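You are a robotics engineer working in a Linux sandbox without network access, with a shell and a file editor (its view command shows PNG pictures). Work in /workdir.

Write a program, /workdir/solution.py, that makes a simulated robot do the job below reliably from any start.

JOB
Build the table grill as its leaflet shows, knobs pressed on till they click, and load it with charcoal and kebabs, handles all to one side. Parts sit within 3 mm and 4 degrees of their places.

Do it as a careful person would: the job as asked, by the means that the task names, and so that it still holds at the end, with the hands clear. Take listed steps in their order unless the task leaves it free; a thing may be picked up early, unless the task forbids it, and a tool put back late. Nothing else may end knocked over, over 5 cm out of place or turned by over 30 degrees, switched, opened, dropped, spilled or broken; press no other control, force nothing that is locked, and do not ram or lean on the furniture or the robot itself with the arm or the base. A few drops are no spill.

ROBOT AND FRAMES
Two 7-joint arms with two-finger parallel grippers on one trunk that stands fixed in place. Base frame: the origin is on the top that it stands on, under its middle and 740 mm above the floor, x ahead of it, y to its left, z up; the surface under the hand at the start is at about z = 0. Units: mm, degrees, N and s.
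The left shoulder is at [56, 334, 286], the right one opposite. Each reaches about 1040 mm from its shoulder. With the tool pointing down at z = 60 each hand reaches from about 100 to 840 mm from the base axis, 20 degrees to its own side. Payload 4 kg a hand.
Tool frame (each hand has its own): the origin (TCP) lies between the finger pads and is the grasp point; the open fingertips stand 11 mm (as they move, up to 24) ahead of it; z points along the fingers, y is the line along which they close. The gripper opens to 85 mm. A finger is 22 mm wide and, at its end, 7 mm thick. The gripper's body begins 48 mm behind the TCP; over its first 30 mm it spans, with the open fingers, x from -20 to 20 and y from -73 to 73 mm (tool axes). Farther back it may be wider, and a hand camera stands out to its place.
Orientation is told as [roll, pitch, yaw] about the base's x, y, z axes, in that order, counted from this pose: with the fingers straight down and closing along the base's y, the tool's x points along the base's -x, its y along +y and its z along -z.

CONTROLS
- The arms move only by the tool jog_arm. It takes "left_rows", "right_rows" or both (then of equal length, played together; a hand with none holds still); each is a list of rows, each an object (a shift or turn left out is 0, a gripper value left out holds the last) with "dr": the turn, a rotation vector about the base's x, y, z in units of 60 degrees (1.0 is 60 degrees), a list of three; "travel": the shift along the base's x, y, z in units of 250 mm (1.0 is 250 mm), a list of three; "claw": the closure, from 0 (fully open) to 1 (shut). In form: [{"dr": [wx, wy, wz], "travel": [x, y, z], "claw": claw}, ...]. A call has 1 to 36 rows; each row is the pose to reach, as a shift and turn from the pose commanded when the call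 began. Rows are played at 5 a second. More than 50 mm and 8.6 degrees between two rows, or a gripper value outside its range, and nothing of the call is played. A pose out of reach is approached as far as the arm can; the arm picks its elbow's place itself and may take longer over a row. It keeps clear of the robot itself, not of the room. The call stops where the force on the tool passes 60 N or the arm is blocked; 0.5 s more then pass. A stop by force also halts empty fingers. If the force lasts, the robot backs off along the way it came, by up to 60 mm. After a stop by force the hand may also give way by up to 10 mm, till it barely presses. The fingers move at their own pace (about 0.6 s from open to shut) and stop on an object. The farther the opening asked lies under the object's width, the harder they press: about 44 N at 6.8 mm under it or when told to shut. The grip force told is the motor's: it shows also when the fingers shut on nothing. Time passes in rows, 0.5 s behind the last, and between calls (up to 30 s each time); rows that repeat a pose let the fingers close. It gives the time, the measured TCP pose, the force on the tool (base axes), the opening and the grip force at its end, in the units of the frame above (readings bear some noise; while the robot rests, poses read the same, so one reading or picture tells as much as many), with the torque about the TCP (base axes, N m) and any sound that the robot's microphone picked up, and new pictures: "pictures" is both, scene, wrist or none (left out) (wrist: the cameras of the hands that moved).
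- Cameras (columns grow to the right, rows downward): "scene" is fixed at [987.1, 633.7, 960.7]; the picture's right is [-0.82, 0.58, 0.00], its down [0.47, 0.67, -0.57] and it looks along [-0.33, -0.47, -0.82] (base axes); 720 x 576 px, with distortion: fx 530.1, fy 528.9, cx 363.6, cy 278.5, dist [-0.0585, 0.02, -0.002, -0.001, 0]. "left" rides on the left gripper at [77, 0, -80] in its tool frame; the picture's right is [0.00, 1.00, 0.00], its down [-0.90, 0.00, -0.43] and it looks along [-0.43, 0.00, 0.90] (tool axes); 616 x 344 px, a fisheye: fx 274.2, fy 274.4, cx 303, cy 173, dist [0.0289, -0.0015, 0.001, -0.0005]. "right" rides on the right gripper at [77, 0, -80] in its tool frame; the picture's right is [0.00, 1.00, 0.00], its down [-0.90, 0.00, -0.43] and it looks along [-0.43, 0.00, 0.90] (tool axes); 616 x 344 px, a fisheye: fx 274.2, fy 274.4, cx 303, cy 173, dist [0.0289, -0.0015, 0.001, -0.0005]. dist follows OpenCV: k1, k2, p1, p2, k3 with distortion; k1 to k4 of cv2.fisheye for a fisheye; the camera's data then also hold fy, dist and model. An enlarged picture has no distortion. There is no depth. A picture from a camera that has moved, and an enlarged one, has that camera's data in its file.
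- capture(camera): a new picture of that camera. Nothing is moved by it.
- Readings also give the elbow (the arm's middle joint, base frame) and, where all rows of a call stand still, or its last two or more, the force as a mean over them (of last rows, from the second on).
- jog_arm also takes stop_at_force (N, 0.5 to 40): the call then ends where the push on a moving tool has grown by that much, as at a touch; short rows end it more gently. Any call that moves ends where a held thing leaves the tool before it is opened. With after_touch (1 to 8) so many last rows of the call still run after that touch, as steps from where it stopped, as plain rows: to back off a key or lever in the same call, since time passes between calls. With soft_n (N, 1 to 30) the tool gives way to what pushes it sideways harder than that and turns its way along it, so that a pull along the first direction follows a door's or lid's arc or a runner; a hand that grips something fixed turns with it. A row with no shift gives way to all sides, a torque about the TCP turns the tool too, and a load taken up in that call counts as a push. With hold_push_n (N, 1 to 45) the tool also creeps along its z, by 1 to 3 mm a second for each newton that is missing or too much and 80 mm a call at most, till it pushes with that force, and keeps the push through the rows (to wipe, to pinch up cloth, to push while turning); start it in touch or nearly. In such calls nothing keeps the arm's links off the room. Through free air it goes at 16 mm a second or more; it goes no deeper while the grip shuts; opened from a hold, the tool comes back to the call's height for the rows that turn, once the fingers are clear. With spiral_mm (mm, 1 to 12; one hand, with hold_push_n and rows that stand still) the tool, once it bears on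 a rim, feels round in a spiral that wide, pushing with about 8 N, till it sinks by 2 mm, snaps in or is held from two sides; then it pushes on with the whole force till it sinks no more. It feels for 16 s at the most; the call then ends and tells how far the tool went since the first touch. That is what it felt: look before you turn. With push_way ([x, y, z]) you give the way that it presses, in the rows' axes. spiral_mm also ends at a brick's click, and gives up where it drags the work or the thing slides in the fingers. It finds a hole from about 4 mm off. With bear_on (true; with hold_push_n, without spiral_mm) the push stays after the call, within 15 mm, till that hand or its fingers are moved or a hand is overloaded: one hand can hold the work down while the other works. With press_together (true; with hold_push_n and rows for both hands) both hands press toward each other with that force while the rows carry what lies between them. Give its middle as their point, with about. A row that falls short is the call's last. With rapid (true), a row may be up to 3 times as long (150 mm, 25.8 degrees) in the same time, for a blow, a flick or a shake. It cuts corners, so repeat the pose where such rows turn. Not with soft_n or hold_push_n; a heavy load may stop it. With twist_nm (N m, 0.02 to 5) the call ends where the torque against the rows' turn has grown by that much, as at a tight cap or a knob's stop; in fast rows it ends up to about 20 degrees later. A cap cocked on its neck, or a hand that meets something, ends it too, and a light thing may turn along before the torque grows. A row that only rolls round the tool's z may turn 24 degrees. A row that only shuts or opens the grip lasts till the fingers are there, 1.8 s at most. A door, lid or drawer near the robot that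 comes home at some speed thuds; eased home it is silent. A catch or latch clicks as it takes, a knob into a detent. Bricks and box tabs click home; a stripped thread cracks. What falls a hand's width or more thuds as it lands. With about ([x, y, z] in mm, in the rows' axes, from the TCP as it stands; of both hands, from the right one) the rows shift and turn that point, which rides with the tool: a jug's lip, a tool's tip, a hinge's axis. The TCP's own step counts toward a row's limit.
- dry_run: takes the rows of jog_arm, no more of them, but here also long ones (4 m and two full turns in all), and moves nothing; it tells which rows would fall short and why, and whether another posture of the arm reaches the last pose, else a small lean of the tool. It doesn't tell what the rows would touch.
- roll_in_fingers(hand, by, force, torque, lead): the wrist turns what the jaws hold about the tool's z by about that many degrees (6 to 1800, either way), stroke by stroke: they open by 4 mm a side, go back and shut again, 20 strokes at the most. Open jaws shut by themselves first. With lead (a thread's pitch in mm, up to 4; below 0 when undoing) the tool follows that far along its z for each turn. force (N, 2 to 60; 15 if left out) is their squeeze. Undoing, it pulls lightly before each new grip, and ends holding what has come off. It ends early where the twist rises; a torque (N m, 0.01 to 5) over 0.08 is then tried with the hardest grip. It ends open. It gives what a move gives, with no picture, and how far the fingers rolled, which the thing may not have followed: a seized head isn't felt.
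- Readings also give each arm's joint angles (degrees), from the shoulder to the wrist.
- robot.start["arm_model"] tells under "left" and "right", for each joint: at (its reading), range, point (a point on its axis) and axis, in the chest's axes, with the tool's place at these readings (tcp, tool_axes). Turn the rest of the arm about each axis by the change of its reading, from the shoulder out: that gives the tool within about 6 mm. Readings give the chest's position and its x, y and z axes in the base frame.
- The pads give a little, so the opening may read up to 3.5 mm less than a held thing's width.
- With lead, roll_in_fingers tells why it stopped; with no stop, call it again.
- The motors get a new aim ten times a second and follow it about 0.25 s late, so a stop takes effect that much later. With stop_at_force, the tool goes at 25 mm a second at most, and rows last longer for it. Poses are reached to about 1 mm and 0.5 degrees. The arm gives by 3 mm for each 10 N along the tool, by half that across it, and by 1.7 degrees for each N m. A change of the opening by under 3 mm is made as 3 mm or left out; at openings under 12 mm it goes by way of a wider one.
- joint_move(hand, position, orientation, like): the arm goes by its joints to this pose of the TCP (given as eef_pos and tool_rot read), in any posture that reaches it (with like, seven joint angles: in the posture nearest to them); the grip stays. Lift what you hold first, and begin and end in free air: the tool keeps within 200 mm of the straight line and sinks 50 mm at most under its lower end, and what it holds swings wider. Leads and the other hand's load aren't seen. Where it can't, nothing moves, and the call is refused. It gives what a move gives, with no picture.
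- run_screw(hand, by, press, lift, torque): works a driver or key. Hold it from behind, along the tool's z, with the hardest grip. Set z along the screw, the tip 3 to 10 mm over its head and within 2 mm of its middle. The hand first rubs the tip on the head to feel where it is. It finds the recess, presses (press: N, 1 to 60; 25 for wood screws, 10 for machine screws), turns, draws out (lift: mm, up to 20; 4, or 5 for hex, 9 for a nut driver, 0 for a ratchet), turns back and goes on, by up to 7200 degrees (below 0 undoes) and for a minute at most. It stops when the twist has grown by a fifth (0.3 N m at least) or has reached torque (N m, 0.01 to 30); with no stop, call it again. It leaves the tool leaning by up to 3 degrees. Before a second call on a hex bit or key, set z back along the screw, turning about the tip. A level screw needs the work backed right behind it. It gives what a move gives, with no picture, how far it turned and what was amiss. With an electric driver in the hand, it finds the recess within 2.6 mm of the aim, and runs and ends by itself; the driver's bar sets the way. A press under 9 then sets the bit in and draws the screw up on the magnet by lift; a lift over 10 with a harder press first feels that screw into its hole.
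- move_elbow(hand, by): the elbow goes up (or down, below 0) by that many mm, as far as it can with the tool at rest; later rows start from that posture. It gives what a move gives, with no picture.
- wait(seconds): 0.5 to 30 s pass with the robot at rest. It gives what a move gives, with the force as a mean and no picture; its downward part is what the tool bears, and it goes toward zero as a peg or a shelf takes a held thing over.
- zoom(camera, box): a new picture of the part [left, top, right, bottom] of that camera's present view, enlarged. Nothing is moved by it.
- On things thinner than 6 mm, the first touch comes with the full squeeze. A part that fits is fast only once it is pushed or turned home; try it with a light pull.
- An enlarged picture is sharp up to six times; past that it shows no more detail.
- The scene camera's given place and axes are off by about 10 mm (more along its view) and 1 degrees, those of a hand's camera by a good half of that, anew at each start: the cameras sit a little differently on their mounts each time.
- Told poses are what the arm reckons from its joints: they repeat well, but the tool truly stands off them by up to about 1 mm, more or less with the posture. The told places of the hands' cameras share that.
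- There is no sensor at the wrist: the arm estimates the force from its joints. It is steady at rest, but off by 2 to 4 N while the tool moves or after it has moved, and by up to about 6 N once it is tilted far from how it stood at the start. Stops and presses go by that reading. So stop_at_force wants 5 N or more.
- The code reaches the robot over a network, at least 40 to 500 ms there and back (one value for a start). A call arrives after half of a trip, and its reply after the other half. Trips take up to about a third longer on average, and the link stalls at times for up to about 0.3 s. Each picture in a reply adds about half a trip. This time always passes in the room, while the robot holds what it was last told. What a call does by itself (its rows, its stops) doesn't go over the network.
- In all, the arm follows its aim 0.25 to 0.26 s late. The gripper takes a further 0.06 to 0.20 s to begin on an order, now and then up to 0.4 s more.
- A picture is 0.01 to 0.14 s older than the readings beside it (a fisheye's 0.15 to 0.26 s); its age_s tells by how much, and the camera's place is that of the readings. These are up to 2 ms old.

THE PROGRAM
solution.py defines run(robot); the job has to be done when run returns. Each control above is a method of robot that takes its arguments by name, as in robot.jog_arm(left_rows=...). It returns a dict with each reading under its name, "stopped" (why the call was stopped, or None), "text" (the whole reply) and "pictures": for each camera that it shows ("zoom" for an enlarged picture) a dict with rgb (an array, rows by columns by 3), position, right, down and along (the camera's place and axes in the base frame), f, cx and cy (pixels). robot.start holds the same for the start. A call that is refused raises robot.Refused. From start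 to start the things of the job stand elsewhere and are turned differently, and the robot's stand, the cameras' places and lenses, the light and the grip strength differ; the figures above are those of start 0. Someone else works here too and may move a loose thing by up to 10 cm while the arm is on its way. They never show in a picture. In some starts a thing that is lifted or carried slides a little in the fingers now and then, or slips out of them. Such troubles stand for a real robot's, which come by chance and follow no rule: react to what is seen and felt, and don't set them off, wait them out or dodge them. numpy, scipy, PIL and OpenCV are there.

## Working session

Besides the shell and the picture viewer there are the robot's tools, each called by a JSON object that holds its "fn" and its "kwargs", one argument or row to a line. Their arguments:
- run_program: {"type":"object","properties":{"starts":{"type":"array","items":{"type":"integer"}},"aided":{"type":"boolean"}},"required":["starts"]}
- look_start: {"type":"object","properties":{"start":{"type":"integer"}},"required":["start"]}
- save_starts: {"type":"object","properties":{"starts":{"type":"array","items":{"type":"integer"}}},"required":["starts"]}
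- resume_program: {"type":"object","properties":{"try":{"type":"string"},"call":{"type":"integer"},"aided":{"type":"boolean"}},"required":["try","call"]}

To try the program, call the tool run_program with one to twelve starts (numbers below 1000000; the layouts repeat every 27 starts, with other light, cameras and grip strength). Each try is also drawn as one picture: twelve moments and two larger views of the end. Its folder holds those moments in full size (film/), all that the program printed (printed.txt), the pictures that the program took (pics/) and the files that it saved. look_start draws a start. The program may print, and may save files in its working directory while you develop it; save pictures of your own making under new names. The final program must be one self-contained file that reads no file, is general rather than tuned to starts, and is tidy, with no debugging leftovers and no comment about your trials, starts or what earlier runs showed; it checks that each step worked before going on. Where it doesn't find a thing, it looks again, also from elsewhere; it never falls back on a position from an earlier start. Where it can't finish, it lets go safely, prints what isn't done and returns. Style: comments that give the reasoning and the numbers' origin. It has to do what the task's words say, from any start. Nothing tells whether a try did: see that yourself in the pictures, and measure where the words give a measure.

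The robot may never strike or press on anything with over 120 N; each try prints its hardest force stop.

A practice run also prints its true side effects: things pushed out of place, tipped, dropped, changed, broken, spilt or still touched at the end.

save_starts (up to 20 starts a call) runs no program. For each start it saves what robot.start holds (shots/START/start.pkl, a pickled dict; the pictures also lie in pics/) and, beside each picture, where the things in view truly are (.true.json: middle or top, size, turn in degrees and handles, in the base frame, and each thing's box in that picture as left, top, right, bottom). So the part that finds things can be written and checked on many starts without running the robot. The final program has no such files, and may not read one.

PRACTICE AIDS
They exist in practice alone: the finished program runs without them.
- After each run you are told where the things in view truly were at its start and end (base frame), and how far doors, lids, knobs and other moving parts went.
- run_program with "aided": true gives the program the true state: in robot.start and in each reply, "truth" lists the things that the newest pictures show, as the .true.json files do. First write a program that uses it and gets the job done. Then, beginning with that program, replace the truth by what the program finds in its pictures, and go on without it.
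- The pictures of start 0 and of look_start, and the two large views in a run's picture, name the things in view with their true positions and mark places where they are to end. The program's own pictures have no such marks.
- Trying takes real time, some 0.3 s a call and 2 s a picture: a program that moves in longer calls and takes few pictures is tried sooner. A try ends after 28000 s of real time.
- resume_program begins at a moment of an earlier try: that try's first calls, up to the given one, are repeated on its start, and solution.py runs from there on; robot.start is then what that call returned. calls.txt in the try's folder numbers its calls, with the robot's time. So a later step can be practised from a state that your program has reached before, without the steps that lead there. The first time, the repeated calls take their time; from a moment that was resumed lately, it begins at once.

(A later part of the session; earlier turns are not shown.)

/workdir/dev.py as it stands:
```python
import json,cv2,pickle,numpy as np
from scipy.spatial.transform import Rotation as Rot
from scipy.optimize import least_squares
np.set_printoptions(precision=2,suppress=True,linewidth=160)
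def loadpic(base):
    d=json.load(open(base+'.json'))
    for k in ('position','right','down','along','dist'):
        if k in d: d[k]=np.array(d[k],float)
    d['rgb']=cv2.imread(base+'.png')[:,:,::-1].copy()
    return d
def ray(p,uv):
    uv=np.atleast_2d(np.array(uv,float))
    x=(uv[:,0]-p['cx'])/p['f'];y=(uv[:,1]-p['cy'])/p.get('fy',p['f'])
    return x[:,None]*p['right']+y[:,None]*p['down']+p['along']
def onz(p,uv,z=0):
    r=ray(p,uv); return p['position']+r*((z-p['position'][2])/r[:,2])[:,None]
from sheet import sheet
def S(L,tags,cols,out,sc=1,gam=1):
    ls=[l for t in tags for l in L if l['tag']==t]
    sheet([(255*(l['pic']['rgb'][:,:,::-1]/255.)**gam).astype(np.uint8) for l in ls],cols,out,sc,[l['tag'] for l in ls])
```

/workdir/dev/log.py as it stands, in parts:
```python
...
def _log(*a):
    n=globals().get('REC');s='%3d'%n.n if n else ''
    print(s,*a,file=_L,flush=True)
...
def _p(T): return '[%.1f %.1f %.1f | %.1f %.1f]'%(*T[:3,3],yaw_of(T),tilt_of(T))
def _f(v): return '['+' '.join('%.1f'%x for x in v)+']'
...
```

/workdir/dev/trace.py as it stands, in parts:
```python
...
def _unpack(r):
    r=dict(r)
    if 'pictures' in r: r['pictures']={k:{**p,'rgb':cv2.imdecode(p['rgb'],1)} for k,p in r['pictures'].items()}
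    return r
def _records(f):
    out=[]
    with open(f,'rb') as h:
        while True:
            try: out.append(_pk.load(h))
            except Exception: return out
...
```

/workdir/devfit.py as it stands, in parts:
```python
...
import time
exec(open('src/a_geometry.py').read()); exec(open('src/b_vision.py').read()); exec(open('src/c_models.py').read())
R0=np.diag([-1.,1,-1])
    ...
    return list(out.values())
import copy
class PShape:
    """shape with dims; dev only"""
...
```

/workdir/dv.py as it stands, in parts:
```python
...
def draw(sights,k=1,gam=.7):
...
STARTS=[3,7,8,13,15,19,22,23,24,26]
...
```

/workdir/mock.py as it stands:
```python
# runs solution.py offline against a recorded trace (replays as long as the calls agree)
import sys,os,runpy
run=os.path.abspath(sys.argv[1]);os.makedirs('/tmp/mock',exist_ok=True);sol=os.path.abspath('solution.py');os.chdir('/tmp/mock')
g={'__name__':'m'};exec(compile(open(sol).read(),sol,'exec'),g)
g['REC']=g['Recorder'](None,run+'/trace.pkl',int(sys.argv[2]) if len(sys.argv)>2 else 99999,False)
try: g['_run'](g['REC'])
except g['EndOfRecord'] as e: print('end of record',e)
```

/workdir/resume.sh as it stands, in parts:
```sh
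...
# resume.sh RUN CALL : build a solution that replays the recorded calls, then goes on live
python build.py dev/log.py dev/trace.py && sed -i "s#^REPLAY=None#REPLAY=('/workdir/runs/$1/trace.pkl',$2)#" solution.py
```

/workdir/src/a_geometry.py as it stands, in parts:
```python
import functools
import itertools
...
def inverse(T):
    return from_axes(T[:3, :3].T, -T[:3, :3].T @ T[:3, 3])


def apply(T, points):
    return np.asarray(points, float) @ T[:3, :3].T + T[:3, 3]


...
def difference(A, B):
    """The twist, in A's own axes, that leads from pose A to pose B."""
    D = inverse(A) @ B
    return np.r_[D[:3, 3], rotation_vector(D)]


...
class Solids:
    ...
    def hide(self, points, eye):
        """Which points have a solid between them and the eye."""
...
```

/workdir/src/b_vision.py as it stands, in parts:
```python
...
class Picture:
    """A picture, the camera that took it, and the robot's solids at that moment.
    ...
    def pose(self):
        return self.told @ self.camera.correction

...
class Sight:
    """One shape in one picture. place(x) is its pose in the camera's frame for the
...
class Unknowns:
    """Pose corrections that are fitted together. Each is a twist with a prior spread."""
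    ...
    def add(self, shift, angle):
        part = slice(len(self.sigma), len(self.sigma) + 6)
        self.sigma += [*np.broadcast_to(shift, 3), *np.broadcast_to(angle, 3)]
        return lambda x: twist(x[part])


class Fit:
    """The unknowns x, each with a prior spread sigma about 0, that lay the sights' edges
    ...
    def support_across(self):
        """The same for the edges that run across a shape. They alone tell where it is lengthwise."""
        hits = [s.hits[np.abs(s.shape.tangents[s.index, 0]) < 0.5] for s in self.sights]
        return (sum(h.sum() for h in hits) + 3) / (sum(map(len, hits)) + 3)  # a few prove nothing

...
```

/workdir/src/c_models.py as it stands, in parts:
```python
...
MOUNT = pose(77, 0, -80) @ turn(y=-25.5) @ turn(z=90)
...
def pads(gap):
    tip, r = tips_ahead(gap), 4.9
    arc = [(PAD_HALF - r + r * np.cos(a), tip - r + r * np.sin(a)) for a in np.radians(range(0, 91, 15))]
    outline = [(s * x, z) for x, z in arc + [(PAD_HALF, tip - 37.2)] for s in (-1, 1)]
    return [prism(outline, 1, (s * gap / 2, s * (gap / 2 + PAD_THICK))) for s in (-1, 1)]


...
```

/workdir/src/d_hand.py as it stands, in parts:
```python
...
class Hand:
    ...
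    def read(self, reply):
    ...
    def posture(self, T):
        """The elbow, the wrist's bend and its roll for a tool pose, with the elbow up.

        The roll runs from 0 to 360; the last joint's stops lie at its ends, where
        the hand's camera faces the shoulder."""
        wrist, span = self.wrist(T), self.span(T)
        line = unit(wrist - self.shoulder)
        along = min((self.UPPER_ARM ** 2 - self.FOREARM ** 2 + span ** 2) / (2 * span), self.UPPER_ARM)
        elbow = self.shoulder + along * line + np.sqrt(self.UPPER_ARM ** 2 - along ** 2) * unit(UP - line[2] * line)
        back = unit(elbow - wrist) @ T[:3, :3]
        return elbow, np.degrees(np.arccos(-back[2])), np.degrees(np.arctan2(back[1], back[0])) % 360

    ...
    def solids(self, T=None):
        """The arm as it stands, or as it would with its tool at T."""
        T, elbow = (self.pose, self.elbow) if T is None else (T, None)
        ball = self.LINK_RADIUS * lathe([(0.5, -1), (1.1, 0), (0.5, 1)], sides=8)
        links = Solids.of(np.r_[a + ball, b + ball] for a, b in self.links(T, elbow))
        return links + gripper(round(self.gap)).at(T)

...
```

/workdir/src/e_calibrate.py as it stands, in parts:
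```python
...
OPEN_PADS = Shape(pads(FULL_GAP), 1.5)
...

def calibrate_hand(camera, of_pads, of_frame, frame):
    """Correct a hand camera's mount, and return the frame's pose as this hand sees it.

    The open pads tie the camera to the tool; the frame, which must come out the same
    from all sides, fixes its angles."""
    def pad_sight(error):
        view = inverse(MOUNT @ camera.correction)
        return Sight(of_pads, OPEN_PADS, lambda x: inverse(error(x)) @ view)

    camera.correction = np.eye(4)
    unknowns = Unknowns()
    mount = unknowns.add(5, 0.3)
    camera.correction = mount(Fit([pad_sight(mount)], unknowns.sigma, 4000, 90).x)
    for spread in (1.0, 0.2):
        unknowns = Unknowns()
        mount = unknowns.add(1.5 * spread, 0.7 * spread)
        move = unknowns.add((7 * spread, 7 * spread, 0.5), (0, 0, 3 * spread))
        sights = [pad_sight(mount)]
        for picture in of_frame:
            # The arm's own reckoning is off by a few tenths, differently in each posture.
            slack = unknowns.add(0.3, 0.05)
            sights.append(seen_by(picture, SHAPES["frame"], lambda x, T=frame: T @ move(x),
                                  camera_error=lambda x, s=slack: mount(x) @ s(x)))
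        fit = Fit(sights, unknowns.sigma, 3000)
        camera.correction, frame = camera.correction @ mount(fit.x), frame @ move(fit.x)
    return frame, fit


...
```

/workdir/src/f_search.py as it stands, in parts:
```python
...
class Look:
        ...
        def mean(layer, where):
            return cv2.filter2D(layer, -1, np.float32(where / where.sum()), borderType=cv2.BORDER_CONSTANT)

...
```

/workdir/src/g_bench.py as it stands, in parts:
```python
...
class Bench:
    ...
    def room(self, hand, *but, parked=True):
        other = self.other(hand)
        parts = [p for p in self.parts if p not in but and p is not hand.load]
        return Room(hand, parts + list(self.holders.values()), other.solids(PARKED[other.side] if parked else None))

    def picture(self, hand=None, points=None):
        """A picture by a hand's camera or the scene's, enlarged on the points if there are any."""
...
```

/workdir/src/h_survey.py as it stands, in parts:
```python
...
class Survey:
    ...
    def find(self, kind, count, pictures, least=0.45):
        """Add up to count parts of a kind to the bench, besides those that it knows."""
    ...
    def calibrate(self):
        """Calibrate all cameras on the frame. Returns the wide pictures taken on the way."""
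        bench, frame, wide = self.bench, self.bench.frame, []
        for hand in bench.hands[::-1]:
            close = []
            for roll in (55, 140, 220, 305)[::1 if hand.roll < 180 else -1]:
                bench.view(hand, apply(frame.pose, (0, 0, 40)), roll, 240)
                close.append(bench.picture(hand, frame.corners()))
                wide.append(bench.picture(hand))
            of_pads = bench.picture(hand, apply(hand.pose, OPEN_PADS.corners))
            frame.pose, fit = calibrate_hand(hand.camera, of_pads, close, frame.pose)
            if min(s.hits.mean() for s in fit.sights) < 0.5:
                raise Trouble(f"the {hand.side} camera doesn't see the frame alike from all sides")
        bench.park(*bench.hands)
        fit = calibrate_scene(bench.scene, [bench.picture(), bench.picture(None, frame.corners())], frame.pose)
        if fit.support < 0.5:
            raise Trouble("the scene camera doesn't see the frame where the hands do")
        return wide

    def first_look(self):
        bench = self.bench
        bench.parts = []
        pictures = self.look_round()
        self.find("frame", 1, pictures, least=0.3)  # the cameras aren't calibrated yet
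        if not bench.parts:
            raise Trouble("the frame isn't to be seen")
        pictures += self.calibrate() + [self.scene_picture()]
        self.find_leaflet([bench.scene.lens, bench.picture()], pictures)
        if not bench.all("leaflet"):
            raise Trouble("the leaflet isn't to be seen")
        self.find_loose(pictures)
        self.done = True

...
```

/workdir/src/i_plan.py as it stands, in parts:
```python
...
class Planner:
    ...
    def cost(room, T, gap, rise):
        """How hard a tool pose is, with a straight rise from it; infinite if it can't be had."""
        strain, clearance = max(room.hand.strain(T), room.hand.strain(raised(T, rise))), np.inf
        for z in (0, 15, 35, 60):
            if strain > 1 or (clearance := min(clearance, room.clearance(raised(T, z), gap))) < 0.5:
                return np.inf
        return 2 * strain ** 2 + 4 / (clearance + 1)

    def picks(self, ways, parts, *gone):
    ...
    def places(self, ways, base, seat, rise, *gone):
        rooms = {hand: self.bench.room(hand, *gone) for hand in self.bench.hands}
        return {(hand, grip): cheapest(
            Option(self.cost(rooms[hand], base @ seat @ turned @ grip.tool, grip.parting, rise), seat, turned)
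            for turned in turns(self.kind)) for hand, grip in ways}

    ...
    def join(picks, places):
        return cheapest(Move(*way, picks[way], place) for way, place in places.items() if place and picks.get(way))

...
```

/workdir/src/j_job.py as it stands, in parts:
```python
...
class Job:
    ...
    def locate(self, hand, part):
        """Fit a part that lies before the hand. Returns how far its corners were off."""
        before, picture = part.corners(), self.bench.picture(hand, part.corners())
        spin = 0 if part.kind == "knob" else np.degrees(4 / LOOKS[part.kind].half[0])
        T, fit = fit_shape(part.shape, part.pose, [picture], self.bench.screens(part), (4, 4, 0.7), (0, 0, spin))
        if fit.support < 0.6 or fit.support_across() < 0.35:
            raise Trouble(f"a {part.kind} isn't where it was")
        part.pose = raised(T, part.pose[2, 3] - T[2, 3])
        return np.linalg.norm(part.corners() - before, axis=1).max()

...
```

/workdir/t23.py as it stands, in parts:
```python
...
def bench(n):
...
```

View /workdir/view/a.png

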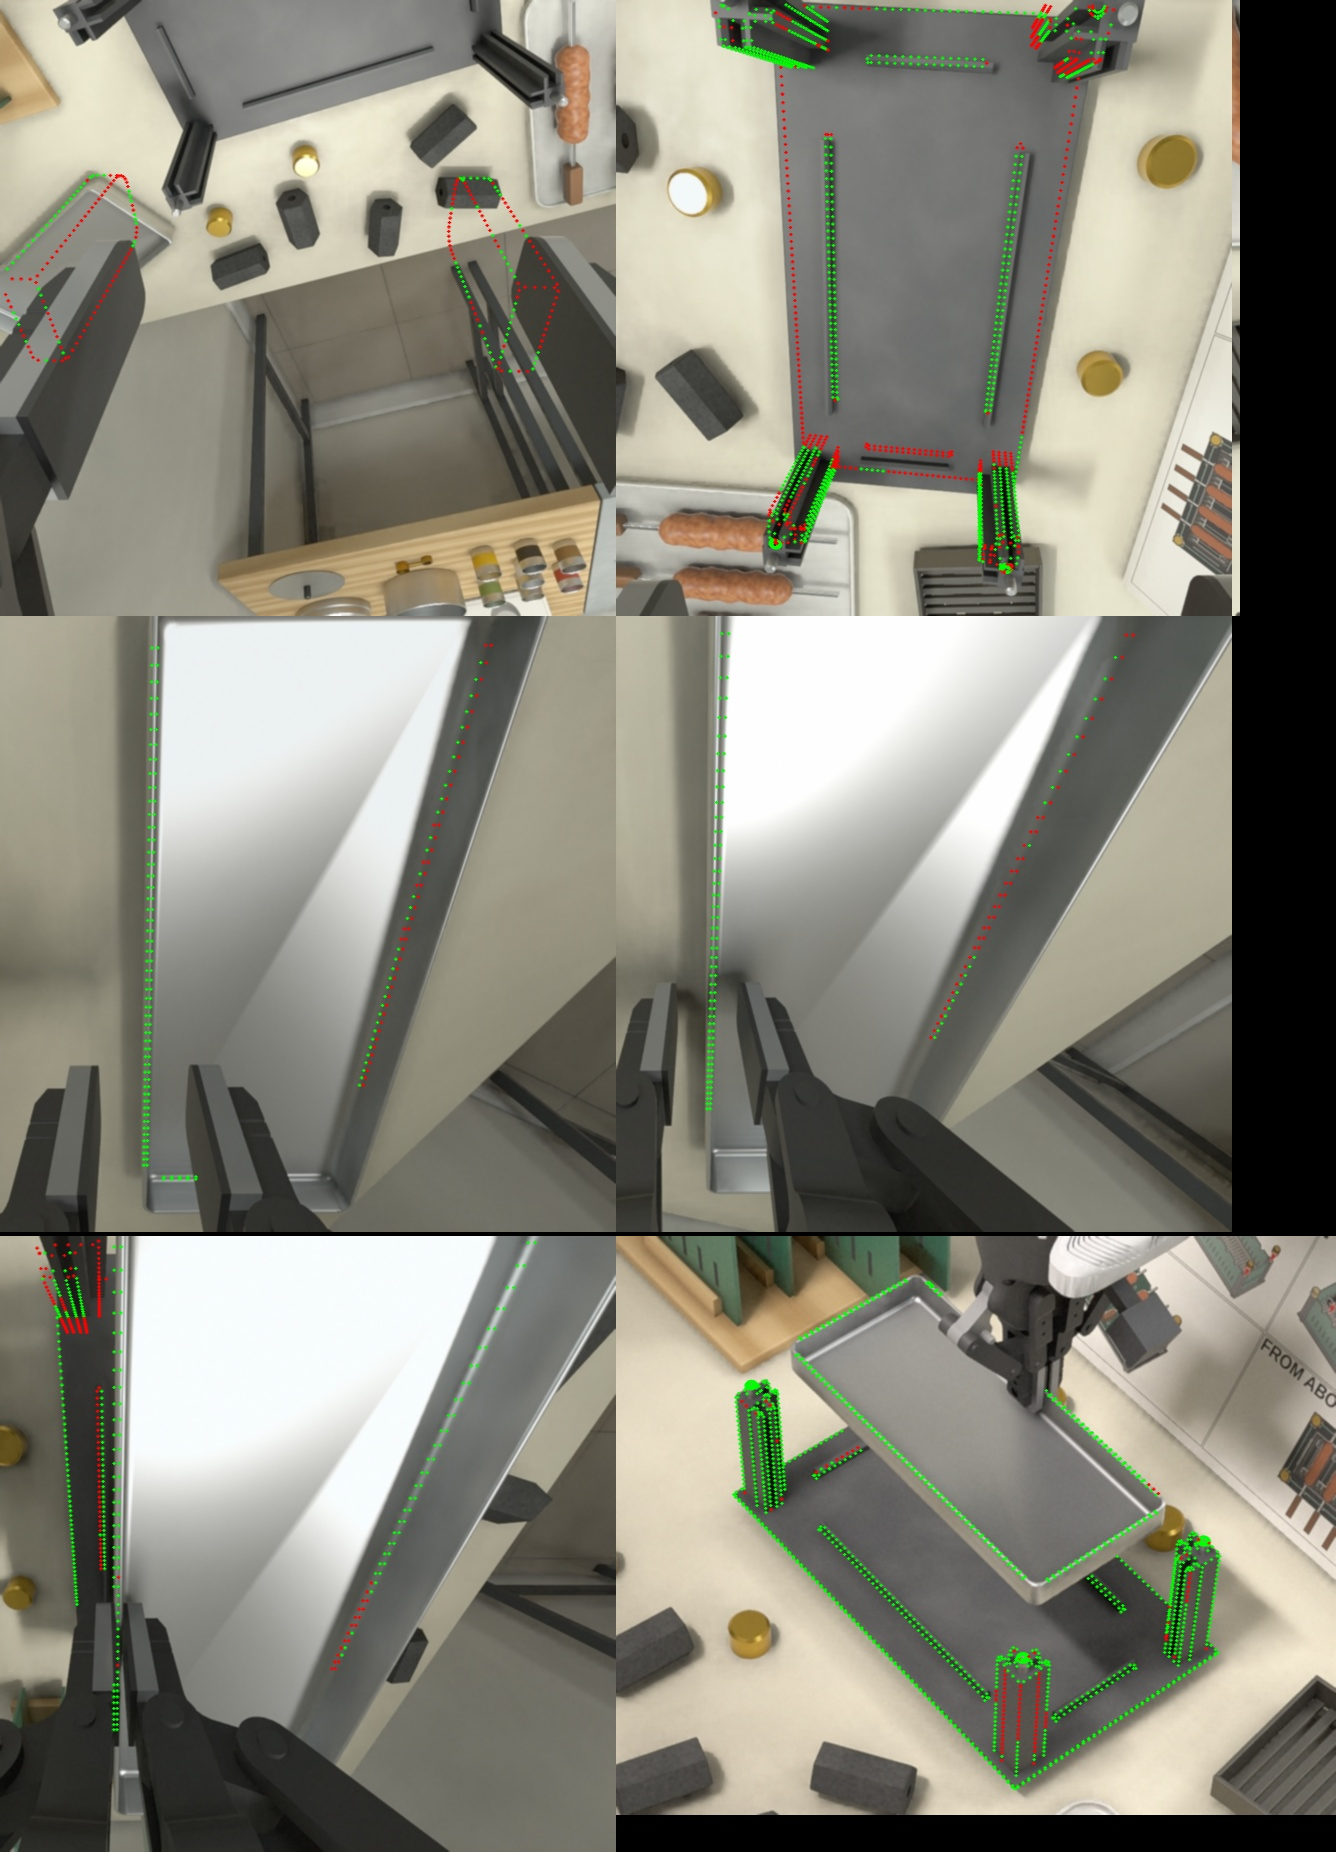

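```bash
cd /workdir && cat > t26.py <<'E'
from dv import *
import dv,copy
def wide(run,side,upto=20):
    R=dv._records(f'runs/{run}/trace.pkl')
    return [dv._unpack(r)['pictures'][side] for n,k,r in R[1:upto+3] if n=='capture' and k['camera']==side][:4]
class C: correction=np.eye(4)
def pad_fit(pics):
    p=copy.copy(pics[0]);p.smooth=np.mean([q.smooth for q in pics],0)
    res=[]
    for z in range(-21,22,7):
        u=Unknowns();m=u.add((6,6,3),0)
        s=Sight(p,OPEN_PADS,lambda x:inverse(MOUNT@pose(z=z)@m(x)))
        f=Fit([s],u.sigma,1500)
        res.append((f.sights[0].hits.mean() if f.sights else 0,f.support,(pose(z=z)@m(f.x))[:3,3],f))
    return sorted(res,key=lambda r:-r[0])
out=[]
for run in ['013_start1','013_start0']+['008_start%d'%n for n in STARTS]:
    for side in ('left','right'):
        pics=[Picture(d,C) for d in wide(run,side)]
        t=time.time();r=pad_fit(pics)
        print(run,side,len(pics),'%.1fs'%(time.time()-t),' | '.join('%.2f %.2f %s'%(a,b,c.round(1)) for a,b,c,_ in r[:4]))
        if len(out)<6: out.append(draw(r[0][3].sights)[0])
cv2.imwrite('view/a.png',np.vstack([np.hstack(out[i:i+2]) for i in (0,2,4)]))
E
python t26.py; python - <<'E'
import pickle,sys
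sys.path.insert(0,'/workdir')
from dv import *
for n,c in pickle.load(open('calib.pkl','rb')).items(): print(n,[difference(np.eye(4),x).round(1) for x in c[:3]])
E
```

```text
013_start1 left 4 0.1s 0.96 0.98 [-4.1 -1.9  5.1] | 0.96 0.98 [-4.1 -1.9  5.1] | 0.94 0.98 [-4.1 -1.9  5.1] | 0.66 0.54 [-1.4  1.3 11.2]
013_start1 right 4 0.1s 0.99 1.00 [-4.7 -3.1 20.3] | 0.97 1.00 [-4.7 -3.1 20.3] | 0.41 0.46 [14.5 -0.9  2.6] | 0.40 0.38 [-5.1  5.3  5.2]
013_start0 left 4 0.1s 0.98 0.97 [ 2.3 -3.1  3.6] | 0.98 0.97 [ 2.3 -3.1  3.7] | 0.98 0.97 [ 2.3 -3.1  3.7] | 0.74 0.80 [ 2.3 -0.3 -1.8]
013_start0 right 4 0.1s 0.94 0.94 [-4.1  0.7 -7.1] | 0.94 0.94 [-4.1  0.7 -7.2] | 0.94 0.94 [-4.1  0.7 -7.1] | 0.94 0.92 [-4.2  0.7 -6.6]
008_start3 left 4 0.1s 0.99 0.99 [ 0.7 -0.2 10.8] | 0.99 0.98 [ 0.7 -0.  10.3] | 0.99 0.98 [ 0.7 -0.1 10.3] | 0.99 0.98 [ 0.7 -0.  10.4]
3 [array([ 1.1,  0.5,  9.6,  0.6, -0.3, -0.1]), array([ 4.5, -6.2, -3.3, -0.2,  0.2, -0.2]), array([12.7, -0.5, 10. ,  0.5, -0.9,  0.1])]
7 [array([ 5.1, -2.5, -2.4,  0.3,  0.2, -0.7]), array([ 3.7,  2.1, -0.2,  0.2, -0.6, -0.1]), array([ 6. ,  0.9,  2. ,  0.3, -0.9, -0. ])]
8 [array([-0.2, -2.3, 10.4,  0.3, -0.6, -0.9]), array([-0.7, -2.8,  3. , -0.4, -0.2,  0.1]), array([ -4.4,   3.1, -42.2,  -0. ,   0.6,  -1. ])]
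13 [array([ -4.9,  -0.4, -12.5,  -0.6,   0.3,  -0.5]), array([-1.3, -0.7, -0.2,  0.1, -0.6,  0.5]), array([  3.8, -10.5,   5.5,  -0.3,   1.3,  -0.4])]
15 [array([ -1.2,   0.2, -10.4,  -0.1,  -0.3,   0.1]), array([  4.6,  -2.1, -10. ,   0.4,   0.3,  -0.4]), array([-7.4, -6.3,  6.5, -0.5, -0.1, -0.1])]
19 [array([-3.4,  3.4,  3.9, -0.3,  0.5,  0.1]), array([-2.3, -1.1,  1.1, -0.2, -0. , -0.3]), array([ 3. , -6.9,  9.4, -0.1, -0.3, -0.4])]
22 [array([ 4.9, -2.2, -6.6, -0.4,  0.3, -0.5]), array([ 0.7, -2.6,  4.6,  0.3,  0.2, -0.2]), array([13.9, -1. ,  0.1, -0.2, -1.1, -0.6])]
23 [array([-3.1, -0.7, -8. ,  0.4,  0.1,  0.2]), array([-1.1,  6.1, -0.3,  0.4,  0.2,  0.4]), array([-4.2, -1.6, -8. , -1. , -0.1, -0.5])]
24 [array([ 2.1,  6.3, -0.8,  0.3, -0. ,  0. ]), array([-6.9,  5.5,  0.9,  0.4,  0.6, -0.7]), array([  0.2,  -6.7, -19. ,  -1.5,  -1. ,  -0.2])]
26 [array([ 4.9, -0.8, -8.7,  0.1,  0.3, -0.2]), array([ 4.4,  3.4, 11.5,  0.2,  0.9, -0.6]), array([ 3.3, -2.3,  2.6,  0.1,  0.2,  0.4])]Traceback (most recent call last):
  File "/workdir/t26.py", line 20, in <module>
    t=time.time();r=pad_fit(pics)
                    ~~~~~~~^^^^^^
  File "/workdir/t26.py", line 8, in pad_fit
    p=copy.copy(pics[0]);p.smooth=np.mean([q.smooth for q in pics],0)
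                ~~~~^^^
IndexError: list index out of range
```

View /workdir/view/a.png

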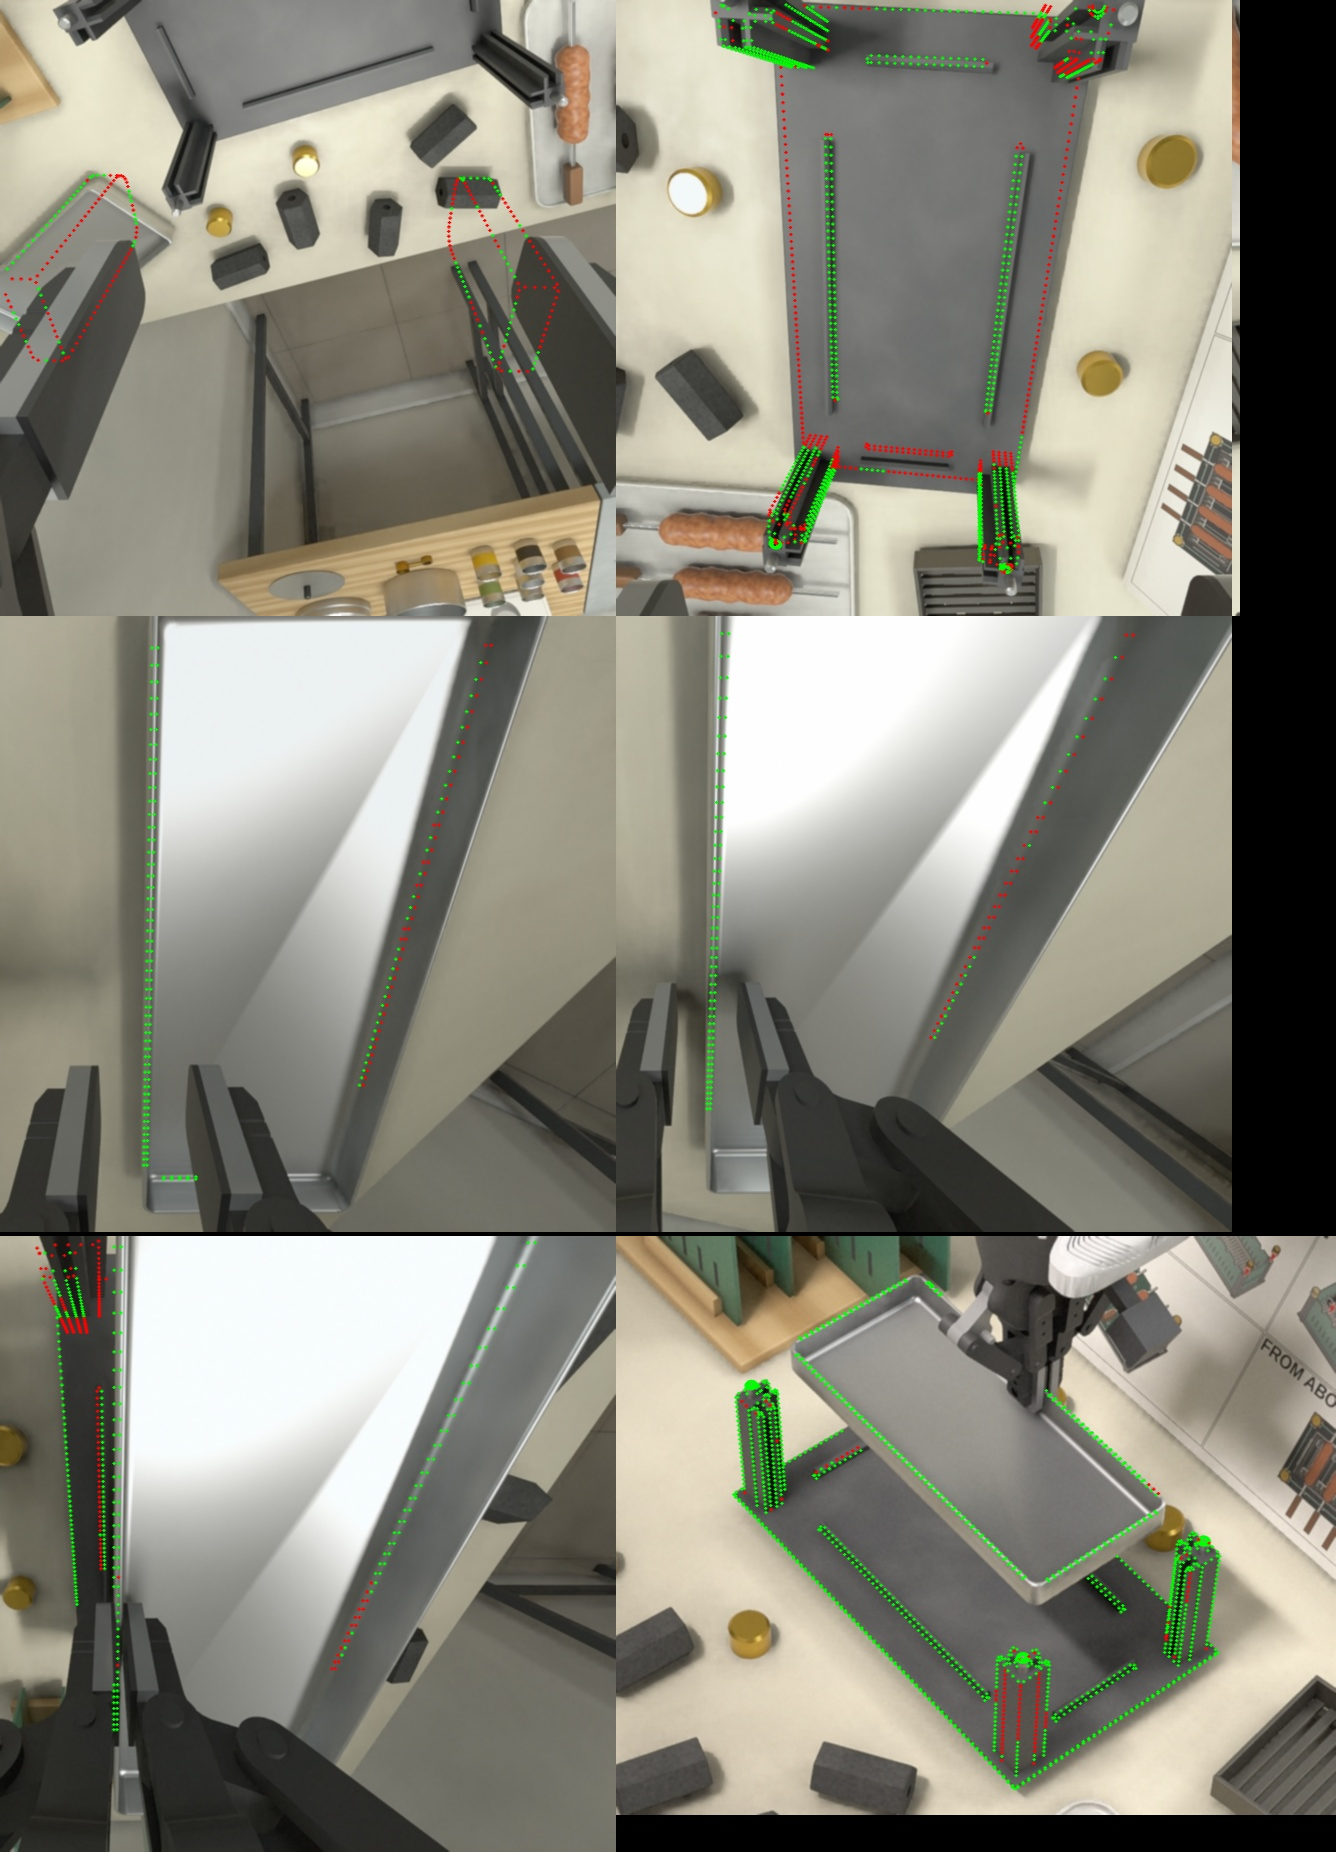

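```bash
cd /workdir && python - <<'E'
p='src/e_calibrate.py';s=open(p).read()
a=s.index('def calibrate_hand(');b=s.index('    for spread in (1.0, 0.2):')
s=s[:a]+'''def pad_sight(picture, camera_error):
    view = inverse(MOUNT @ picture.camera.correction)
    return Sight(picture, OPEN_PADS, lambda x: inverse(camera_error(x)) @ view)


def align_with_pads(camera, pictures):
    """Find roughly where a hand's camera sits, by the open pads. They alone stay sharp in
    the mean of pictures from several places. Along its view it may be far off."""
    mean, found = copy.copy(pictures[0]), []
    mean.smooth = np.mean([p.smooth for p in pictures], 0)
    for along in range(-30, 31, 5):
        camera.correction, unknowns = pose(z=along), Unknowns()
        mount = unknowns.add((6, 6, 3), 0)
        fit = Fit([pad_sight(mean, mount)], unknowns.sigma)
        found.append((fit.support * fit.count, camera.correction @ mount(fit.x)))
    camera.correction = max(found, key=lambda f: f[0])[1]


def calibrate_hand(camera, of_pads, of_frame, frame):
    """Correct a hand camera's mount finely, and return the frame's pose as this hand sees it.

    The open pads tie the camera to the tool; the frame, which must come out the same
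    from all sides, fixes its angles."""
'''+s[b:]
s=s.replace("mount = unknowns.add(1.5 * spread, 0.7 * spread)","mount = unknowns.add(2 * spread, 0.7 * spread)")
s=s.replace("sights = [pad_sight(mount)]","sights = [pad_sight(of_pads, mount)]")
open(p,'w').write(s)
p='src/a_geometry.py';s=open(p).read()
s=s.replace("import functools","import copy\nimport functools")
open(p,'w').write(s)
p='src/h_survey.py';s=open(p).read()
s=s.replace('''        self.find("frame", 1, pictures, least=0.3)  # the cameras aren't calibrated yet
''','''        for hand in bench.hands:
            align_with_pads(hand.camera, [p for p in pictures if p.camera is hand.camera])
        self.find("frame", 1, pictures, least=0.3)  # the cameras' angles aren't calibrated yet
''')
s=s.replace("if min(s.hits.mean() for s in fit.sights) < 0.5:","if min(s.hits.mean() for s in fit.sights) < 0.65:")
open(p,'w').write(s)
p='src/d_hand.py';s=open(p).read()
s=s.replace("np.degrees(np.arccos(-back[2]))","np.degrees(np.arccos(np.clip(-back[2], -1, 1)))")
open(p,'w').write(s)
p='src/i_plan.py';s=open(p).read()
s=s.replace('''        return 2 * strain ** 2 + 4 / (clearance + 1)
''','''        # The hand's camera should see what is between the fingertips.
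        blind = room.solids.hide(apply(T, [(0, 0, 10)]), (T @ MOUNT)[:3, 3])[0]
        return 2 * strain ** 2 + 4 / (clearance + 1) + 1.5 * blind
''')
open(p,'w').write(s)
p='src/j_job.py';s=open(p).read()
s=s.replace('''        if fit.support < 0.6 or fit.support_across() < 0.35:
''','''        if fit.count < 8:
            return 0.0  # hidden from here; the grip will tell
        if fit.support < 0.6 or fit.support_across() < 0.35:
''')
open(p,'w').write(s)
p='dev/log.py';s=open(p).read()
s+='''
_ch=calibrate_hand
def calibrate_hand(c,*a):
    c0=c.correction;r=_ch(c,*a);_log('hand',c.name,_f(c0[:3,3]),_f(difference(np.eye(4),c.correction)),' '.join('%.2f'%s.hits.mean() for s in r[1].sights),_p(r[0]));return r
'''
open(p,'w').write(s)
E
python build.py dev/log.py dev/trace.py && for r in 013_start0 013_start1 011_start0; do python mock.py runs/$r 52| tail -1; grep "hand\|calib\|frame" /tmp/mock/dev.log; done
```

```text
end of record call 53: jog_arm {'right_rows': [{'travel': [0.0, 0.0, 0.0], 'dr': [-2.304265464894757e-17, -6.794378359187757e-19, 1.2233154418886489e-17], 'claw': 0.7411764705882353}, {'travel': [0.0, 0.0, 0.0], 'dr': [-2.304265464
 20 find frame +0.59/0.75[521.6 97.0 0.0 94.2] 0.26/0.35
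 33 hand right [-4.1 0.7 -7.2] [-2.4 -0.8 -7.0 -0.7 -0.8 0.2] 0.90 0.94 0.97 0.93 0.97 [524.7 99.6 -1.4 | 94.4 0.0]
 47 hand left [2.3 -3.1 3.7] [1.3 -3.1 3.2 0.2 0.4 -0.1] 0.88 0.93 0.92 0.94 0.89 [523.4 98.5 -0.5 | 94.1 0.0]
 50 calibrated [523.4 98.5 -0.5 | 94.1 0.0] ['[1.3 -3.1 3.2 0.2 0.4 -0.1]', '[-2.4 -0.8 -7.0 -0.7 -0.8 0.2]', '[-6.5 8.2 -9.2 0.2 0.0 -0.4]']
end of record call 36: zoom but recorded capture
 20 find frame +0.71/0.86[553.4 85.8 0.0 90.8] 0.38/0.55
 33 hand right [-4.7 -3.1 20.3] [-4.0 -3.8 20.3 -0.3 -0.1 0.6] 0.88 0.96 0.93 0.93 0.98 [554.2 87.1 -1.4 | 90.8 0.0]
end of record call 3: joint_move but recorded capture
```

{"fn": "run_program", "kwargs": {
  "starts": [0,1],
  "aided": true
}}

```text
start 0: the program ran to its end; ended at 757 s after 331 calls; force stops 0; side effects: sigri knob is still touched; picture: runs/014_start0/film.png
truly, at the start (base frame, mm): black grill frame middle [524.0, 100.0, 60.0], turned 94.0 degrees; steel ash pan middle [761.0, -270.0, 10.0], turned 88.0 degrees; iron coal grate middle [460.0, 417.0, 13.0], turned 78.0 degrees; long grill wall middle [547.0, -181.0, 55.0], turned 106.0 degrees; short grill wall middle [628.0, -158.0, 55.0], turned 106.0 degrees; long grill wall middle [507.0, -192.0, 55.0], turned 106.0 degrees; short grill wall middle [588.0, -170.0, 55.0], turned 106.0 degrees; charcoal briquette middle [805.0, -66.0, 14.0], turned -49.0 degrees; charcoal briquette middle [724.0, -65.0, 14.0], turned -52.0 degrees; charcoal briquette middle [781.0, 94.0, 14.0], turned -36.0 degrees; charcoal briquette middle [662.0, 40.0, 14.0], turned -80.0 degrees; charcoal briquette middle [800.0, 182.0, 14.0], turned -27.0 degrees; seekh kebab middle [699.0, 337.0, 16.0], turned 86.0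 degrees; seekh kebab middle [702.0, 393.0, 16.0], turned 86.0 degrees; seekh kebab middle [706.0, 449.0, 16.0], turned 86.0 degrees; seekh kebab middle [710.0, 505.0, 16.0], turned 86.0 degrees
truly, at the end (base frame, mm): black grill frame middle [524.0, 100.0, 60.0], turned 94.0 degrees; steel ash pan middle [524.0, 100.0, 28.0], turned 94.0 degrees; iron coal grate middle [524.0, 100.0, 45.0], turned 94.0 degrees; long grill wall middle [588.0, 104.0, 63.0], turned 94.0 degrees; short grill wall middle [533.0, -25.0, 63.0], turned -176.0 degrees; long grill wall middle [459.0, 94.0, 63.0], turned 94.0 degrees; short grill wall middle [514.0, 224.0, 63.0], turned -176.0 degrees; charcoal briquette middle [805.0, -66.0, 14.0], turned -49.0 degrees; charcoal briquette middle [724.0, -65.0, 14.0], turned -52.0 degrees; charcoal briquette middle [781.0, 94.0, 14.0], turned -36.0 degrees; charcoal briquette middle [662.0, 40.0, 14.0], turned -80.0 degrees; charcoal briquette middle [800.0, 182.0, 14.0], turned -27.0 degrees; seekh kebab middle [699.0, 337.0, 16.0], turned 86.0 degrees; seekh kebab middle [702.0, 393.0, 16.0], turned 86.0 degrees; seekh kebab middle [706.0, 449.0, 16.0], turned 86.0 degrees; seekh kebab middle [710.0, 505.0, 16.0], turned 86.0 degrees
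Trouble: the frame isn't where it was
Trouble: the frame isn't where it was
Trouble: the frame isn't where it was
Trouble: the frame isn't where it was
Trouble: the frame isn't where it was
Trouble: the frame isn't where it was
Not done: ['knob', 'briquette', 'kebab']
real 840 s, cpu 109 s, 331 calls

start 1: the program crashed; ended at 190 s after 90 calls; force stops 0; side effects: none; picture: runs/014_start1/film.png
truly, at the start (base frame, mm): black grill frame middle [552.0, 88.0, 60.0], turned 91.0 degrees; steel ash pan middle [733.0, -227.0, 10.0], turned 116.0 degrees; iron coal grate middle [471.0, 393.0, 13.0], turned 100.0 degrees; long grill wall middle [463.0, -226.0, 55.0], turned 91.0 degrees; short grill wall middle [547.0, -224.0, 55.0], turned 91.0 degrees; long grill wall middle [421.0, -226.0, 55.0], turned 91.0 degrees; short grill wall middle [505.0, -225.0, 55.0], turned 91.0 degrees; charcoal briquette middle [784.0, -59.0, 14.0], turned 8.0 degrees; charcoal briquette middle [742.0, 17.0, 14.0], turned 88.0 degrees; charcoal briquette middle [782.0, 97.0, 14.0], turned 76.0 degrees; charcoal briquette middle [691.0, 168.0, 14.0], turned -146.0 degrees; charcoal briquette middle [765.0, 185.0, 14.0], turned 161.0 degrees; seekh kebab middle [704.0, 285.0, 16.0], turned 92.0 degrees; seekh kebab middle [701.0, 341.0, 16.0], turned 92.0 degrees; seekh kebab middle [699.0, 397.0, 16.0], turned 92.0 degrees; seekh kebab middle [697.0, 453.0, 16.0], turned 92.0 degrees
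truly, at the end (base frame, mm): black grill frame middle [552.0, 88.0, 60.0], turned 91.0 degrees; steel ash pan middle [553.0, 88.0, 28.0], turned 91.0 degrees; iron coal grate middle [552.0, 88.0, 45.0], turned 91.0 degrees; long grill wall middle [463.0, -226.0, 55.0], turned 91.0 degrees; short grill wall middle [547.0, -224.0, 55.0], turned 91.0 degrees; long grill wall middle [421.0, -226.0, 55.0], turned 91.0 degrees; short grill wall middle [505.0, -225.0, 55.0], turned 91.0 degrees; charcoal briquette middle [784.0, -59.0, 14.0], turned 8.0 degrees; charcoal briquette middle [742.0, 17.0, 14.0], turned 88.0 degrees; charcoal briquette middle [782.0, 97.0, 14.0], turned 76.0 degrees; charcoal briquette middle [691.0, 168.0, 14.0], turned -146.0 degrees; charcoal briquette middle [765.0, 185.0, 14.0], turned 161.0 degrees; seekh kebab middle [704.0, 285.0, 16.0], turned 92.0 degrees; seekh kebab middle [701.0, 341.0, 16.0], turned 92.0 degrees; seekh kebab middle [699.0, 397.0, 16.0], turned 92.0 degrees; seekh kebab middle [697.0, 453.0, 16.0], turned 92.0 degrees
Trouble: no clear way for the arm
Trouble: no clear way for the arm
Trouble: no clear way for the arm
Trouble: no clear way for the arm
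Trouble: no clear way for the arm
Trouble: no clear way for the arm
real 202 s, cpu 34 s, 90 calls
Traceback (most recent call last):
  File "solution.py", line 1687, in run
    try: _run(REC)
         ~~~~^^^^^
  File "solution.py", line 1568, in run
    Job(robot).work()
    ~~~~~~~~~~~~~~~^^
  File "solution.py", line 1563, in work
    self.bench.park(*self.bench.hands)
    ~~~~~~~~~~~~~~~^^^^^^^^^^^^^^^^^^^
  File "solution.py", line 1059, in park
    self.drive(hand, PARKED[hand.side], None)
    ~~~~~~~~~~^^^^^^^^^^^^^^^^^^^^^^^^^^^^^^^
  File "solution.py", line 1582, in g
    try: r=f(*a,**k)
           ~^^^^^^^^
  File "solution.py", line 1066, in drive
    rise, onward = self.route(hand, end, hand.gap if gap is None else gap)
                   ~~~~~~~~~~^^^^^^^^^^^^^^^^^^^^^^^^^^^^^^^^^^^^^^^^^^^^^
  File "solution.py", line 1048, in route
    raise Trouble("no clear way for the arm")
<run_path>.Trouble: no clear way for the arm
```

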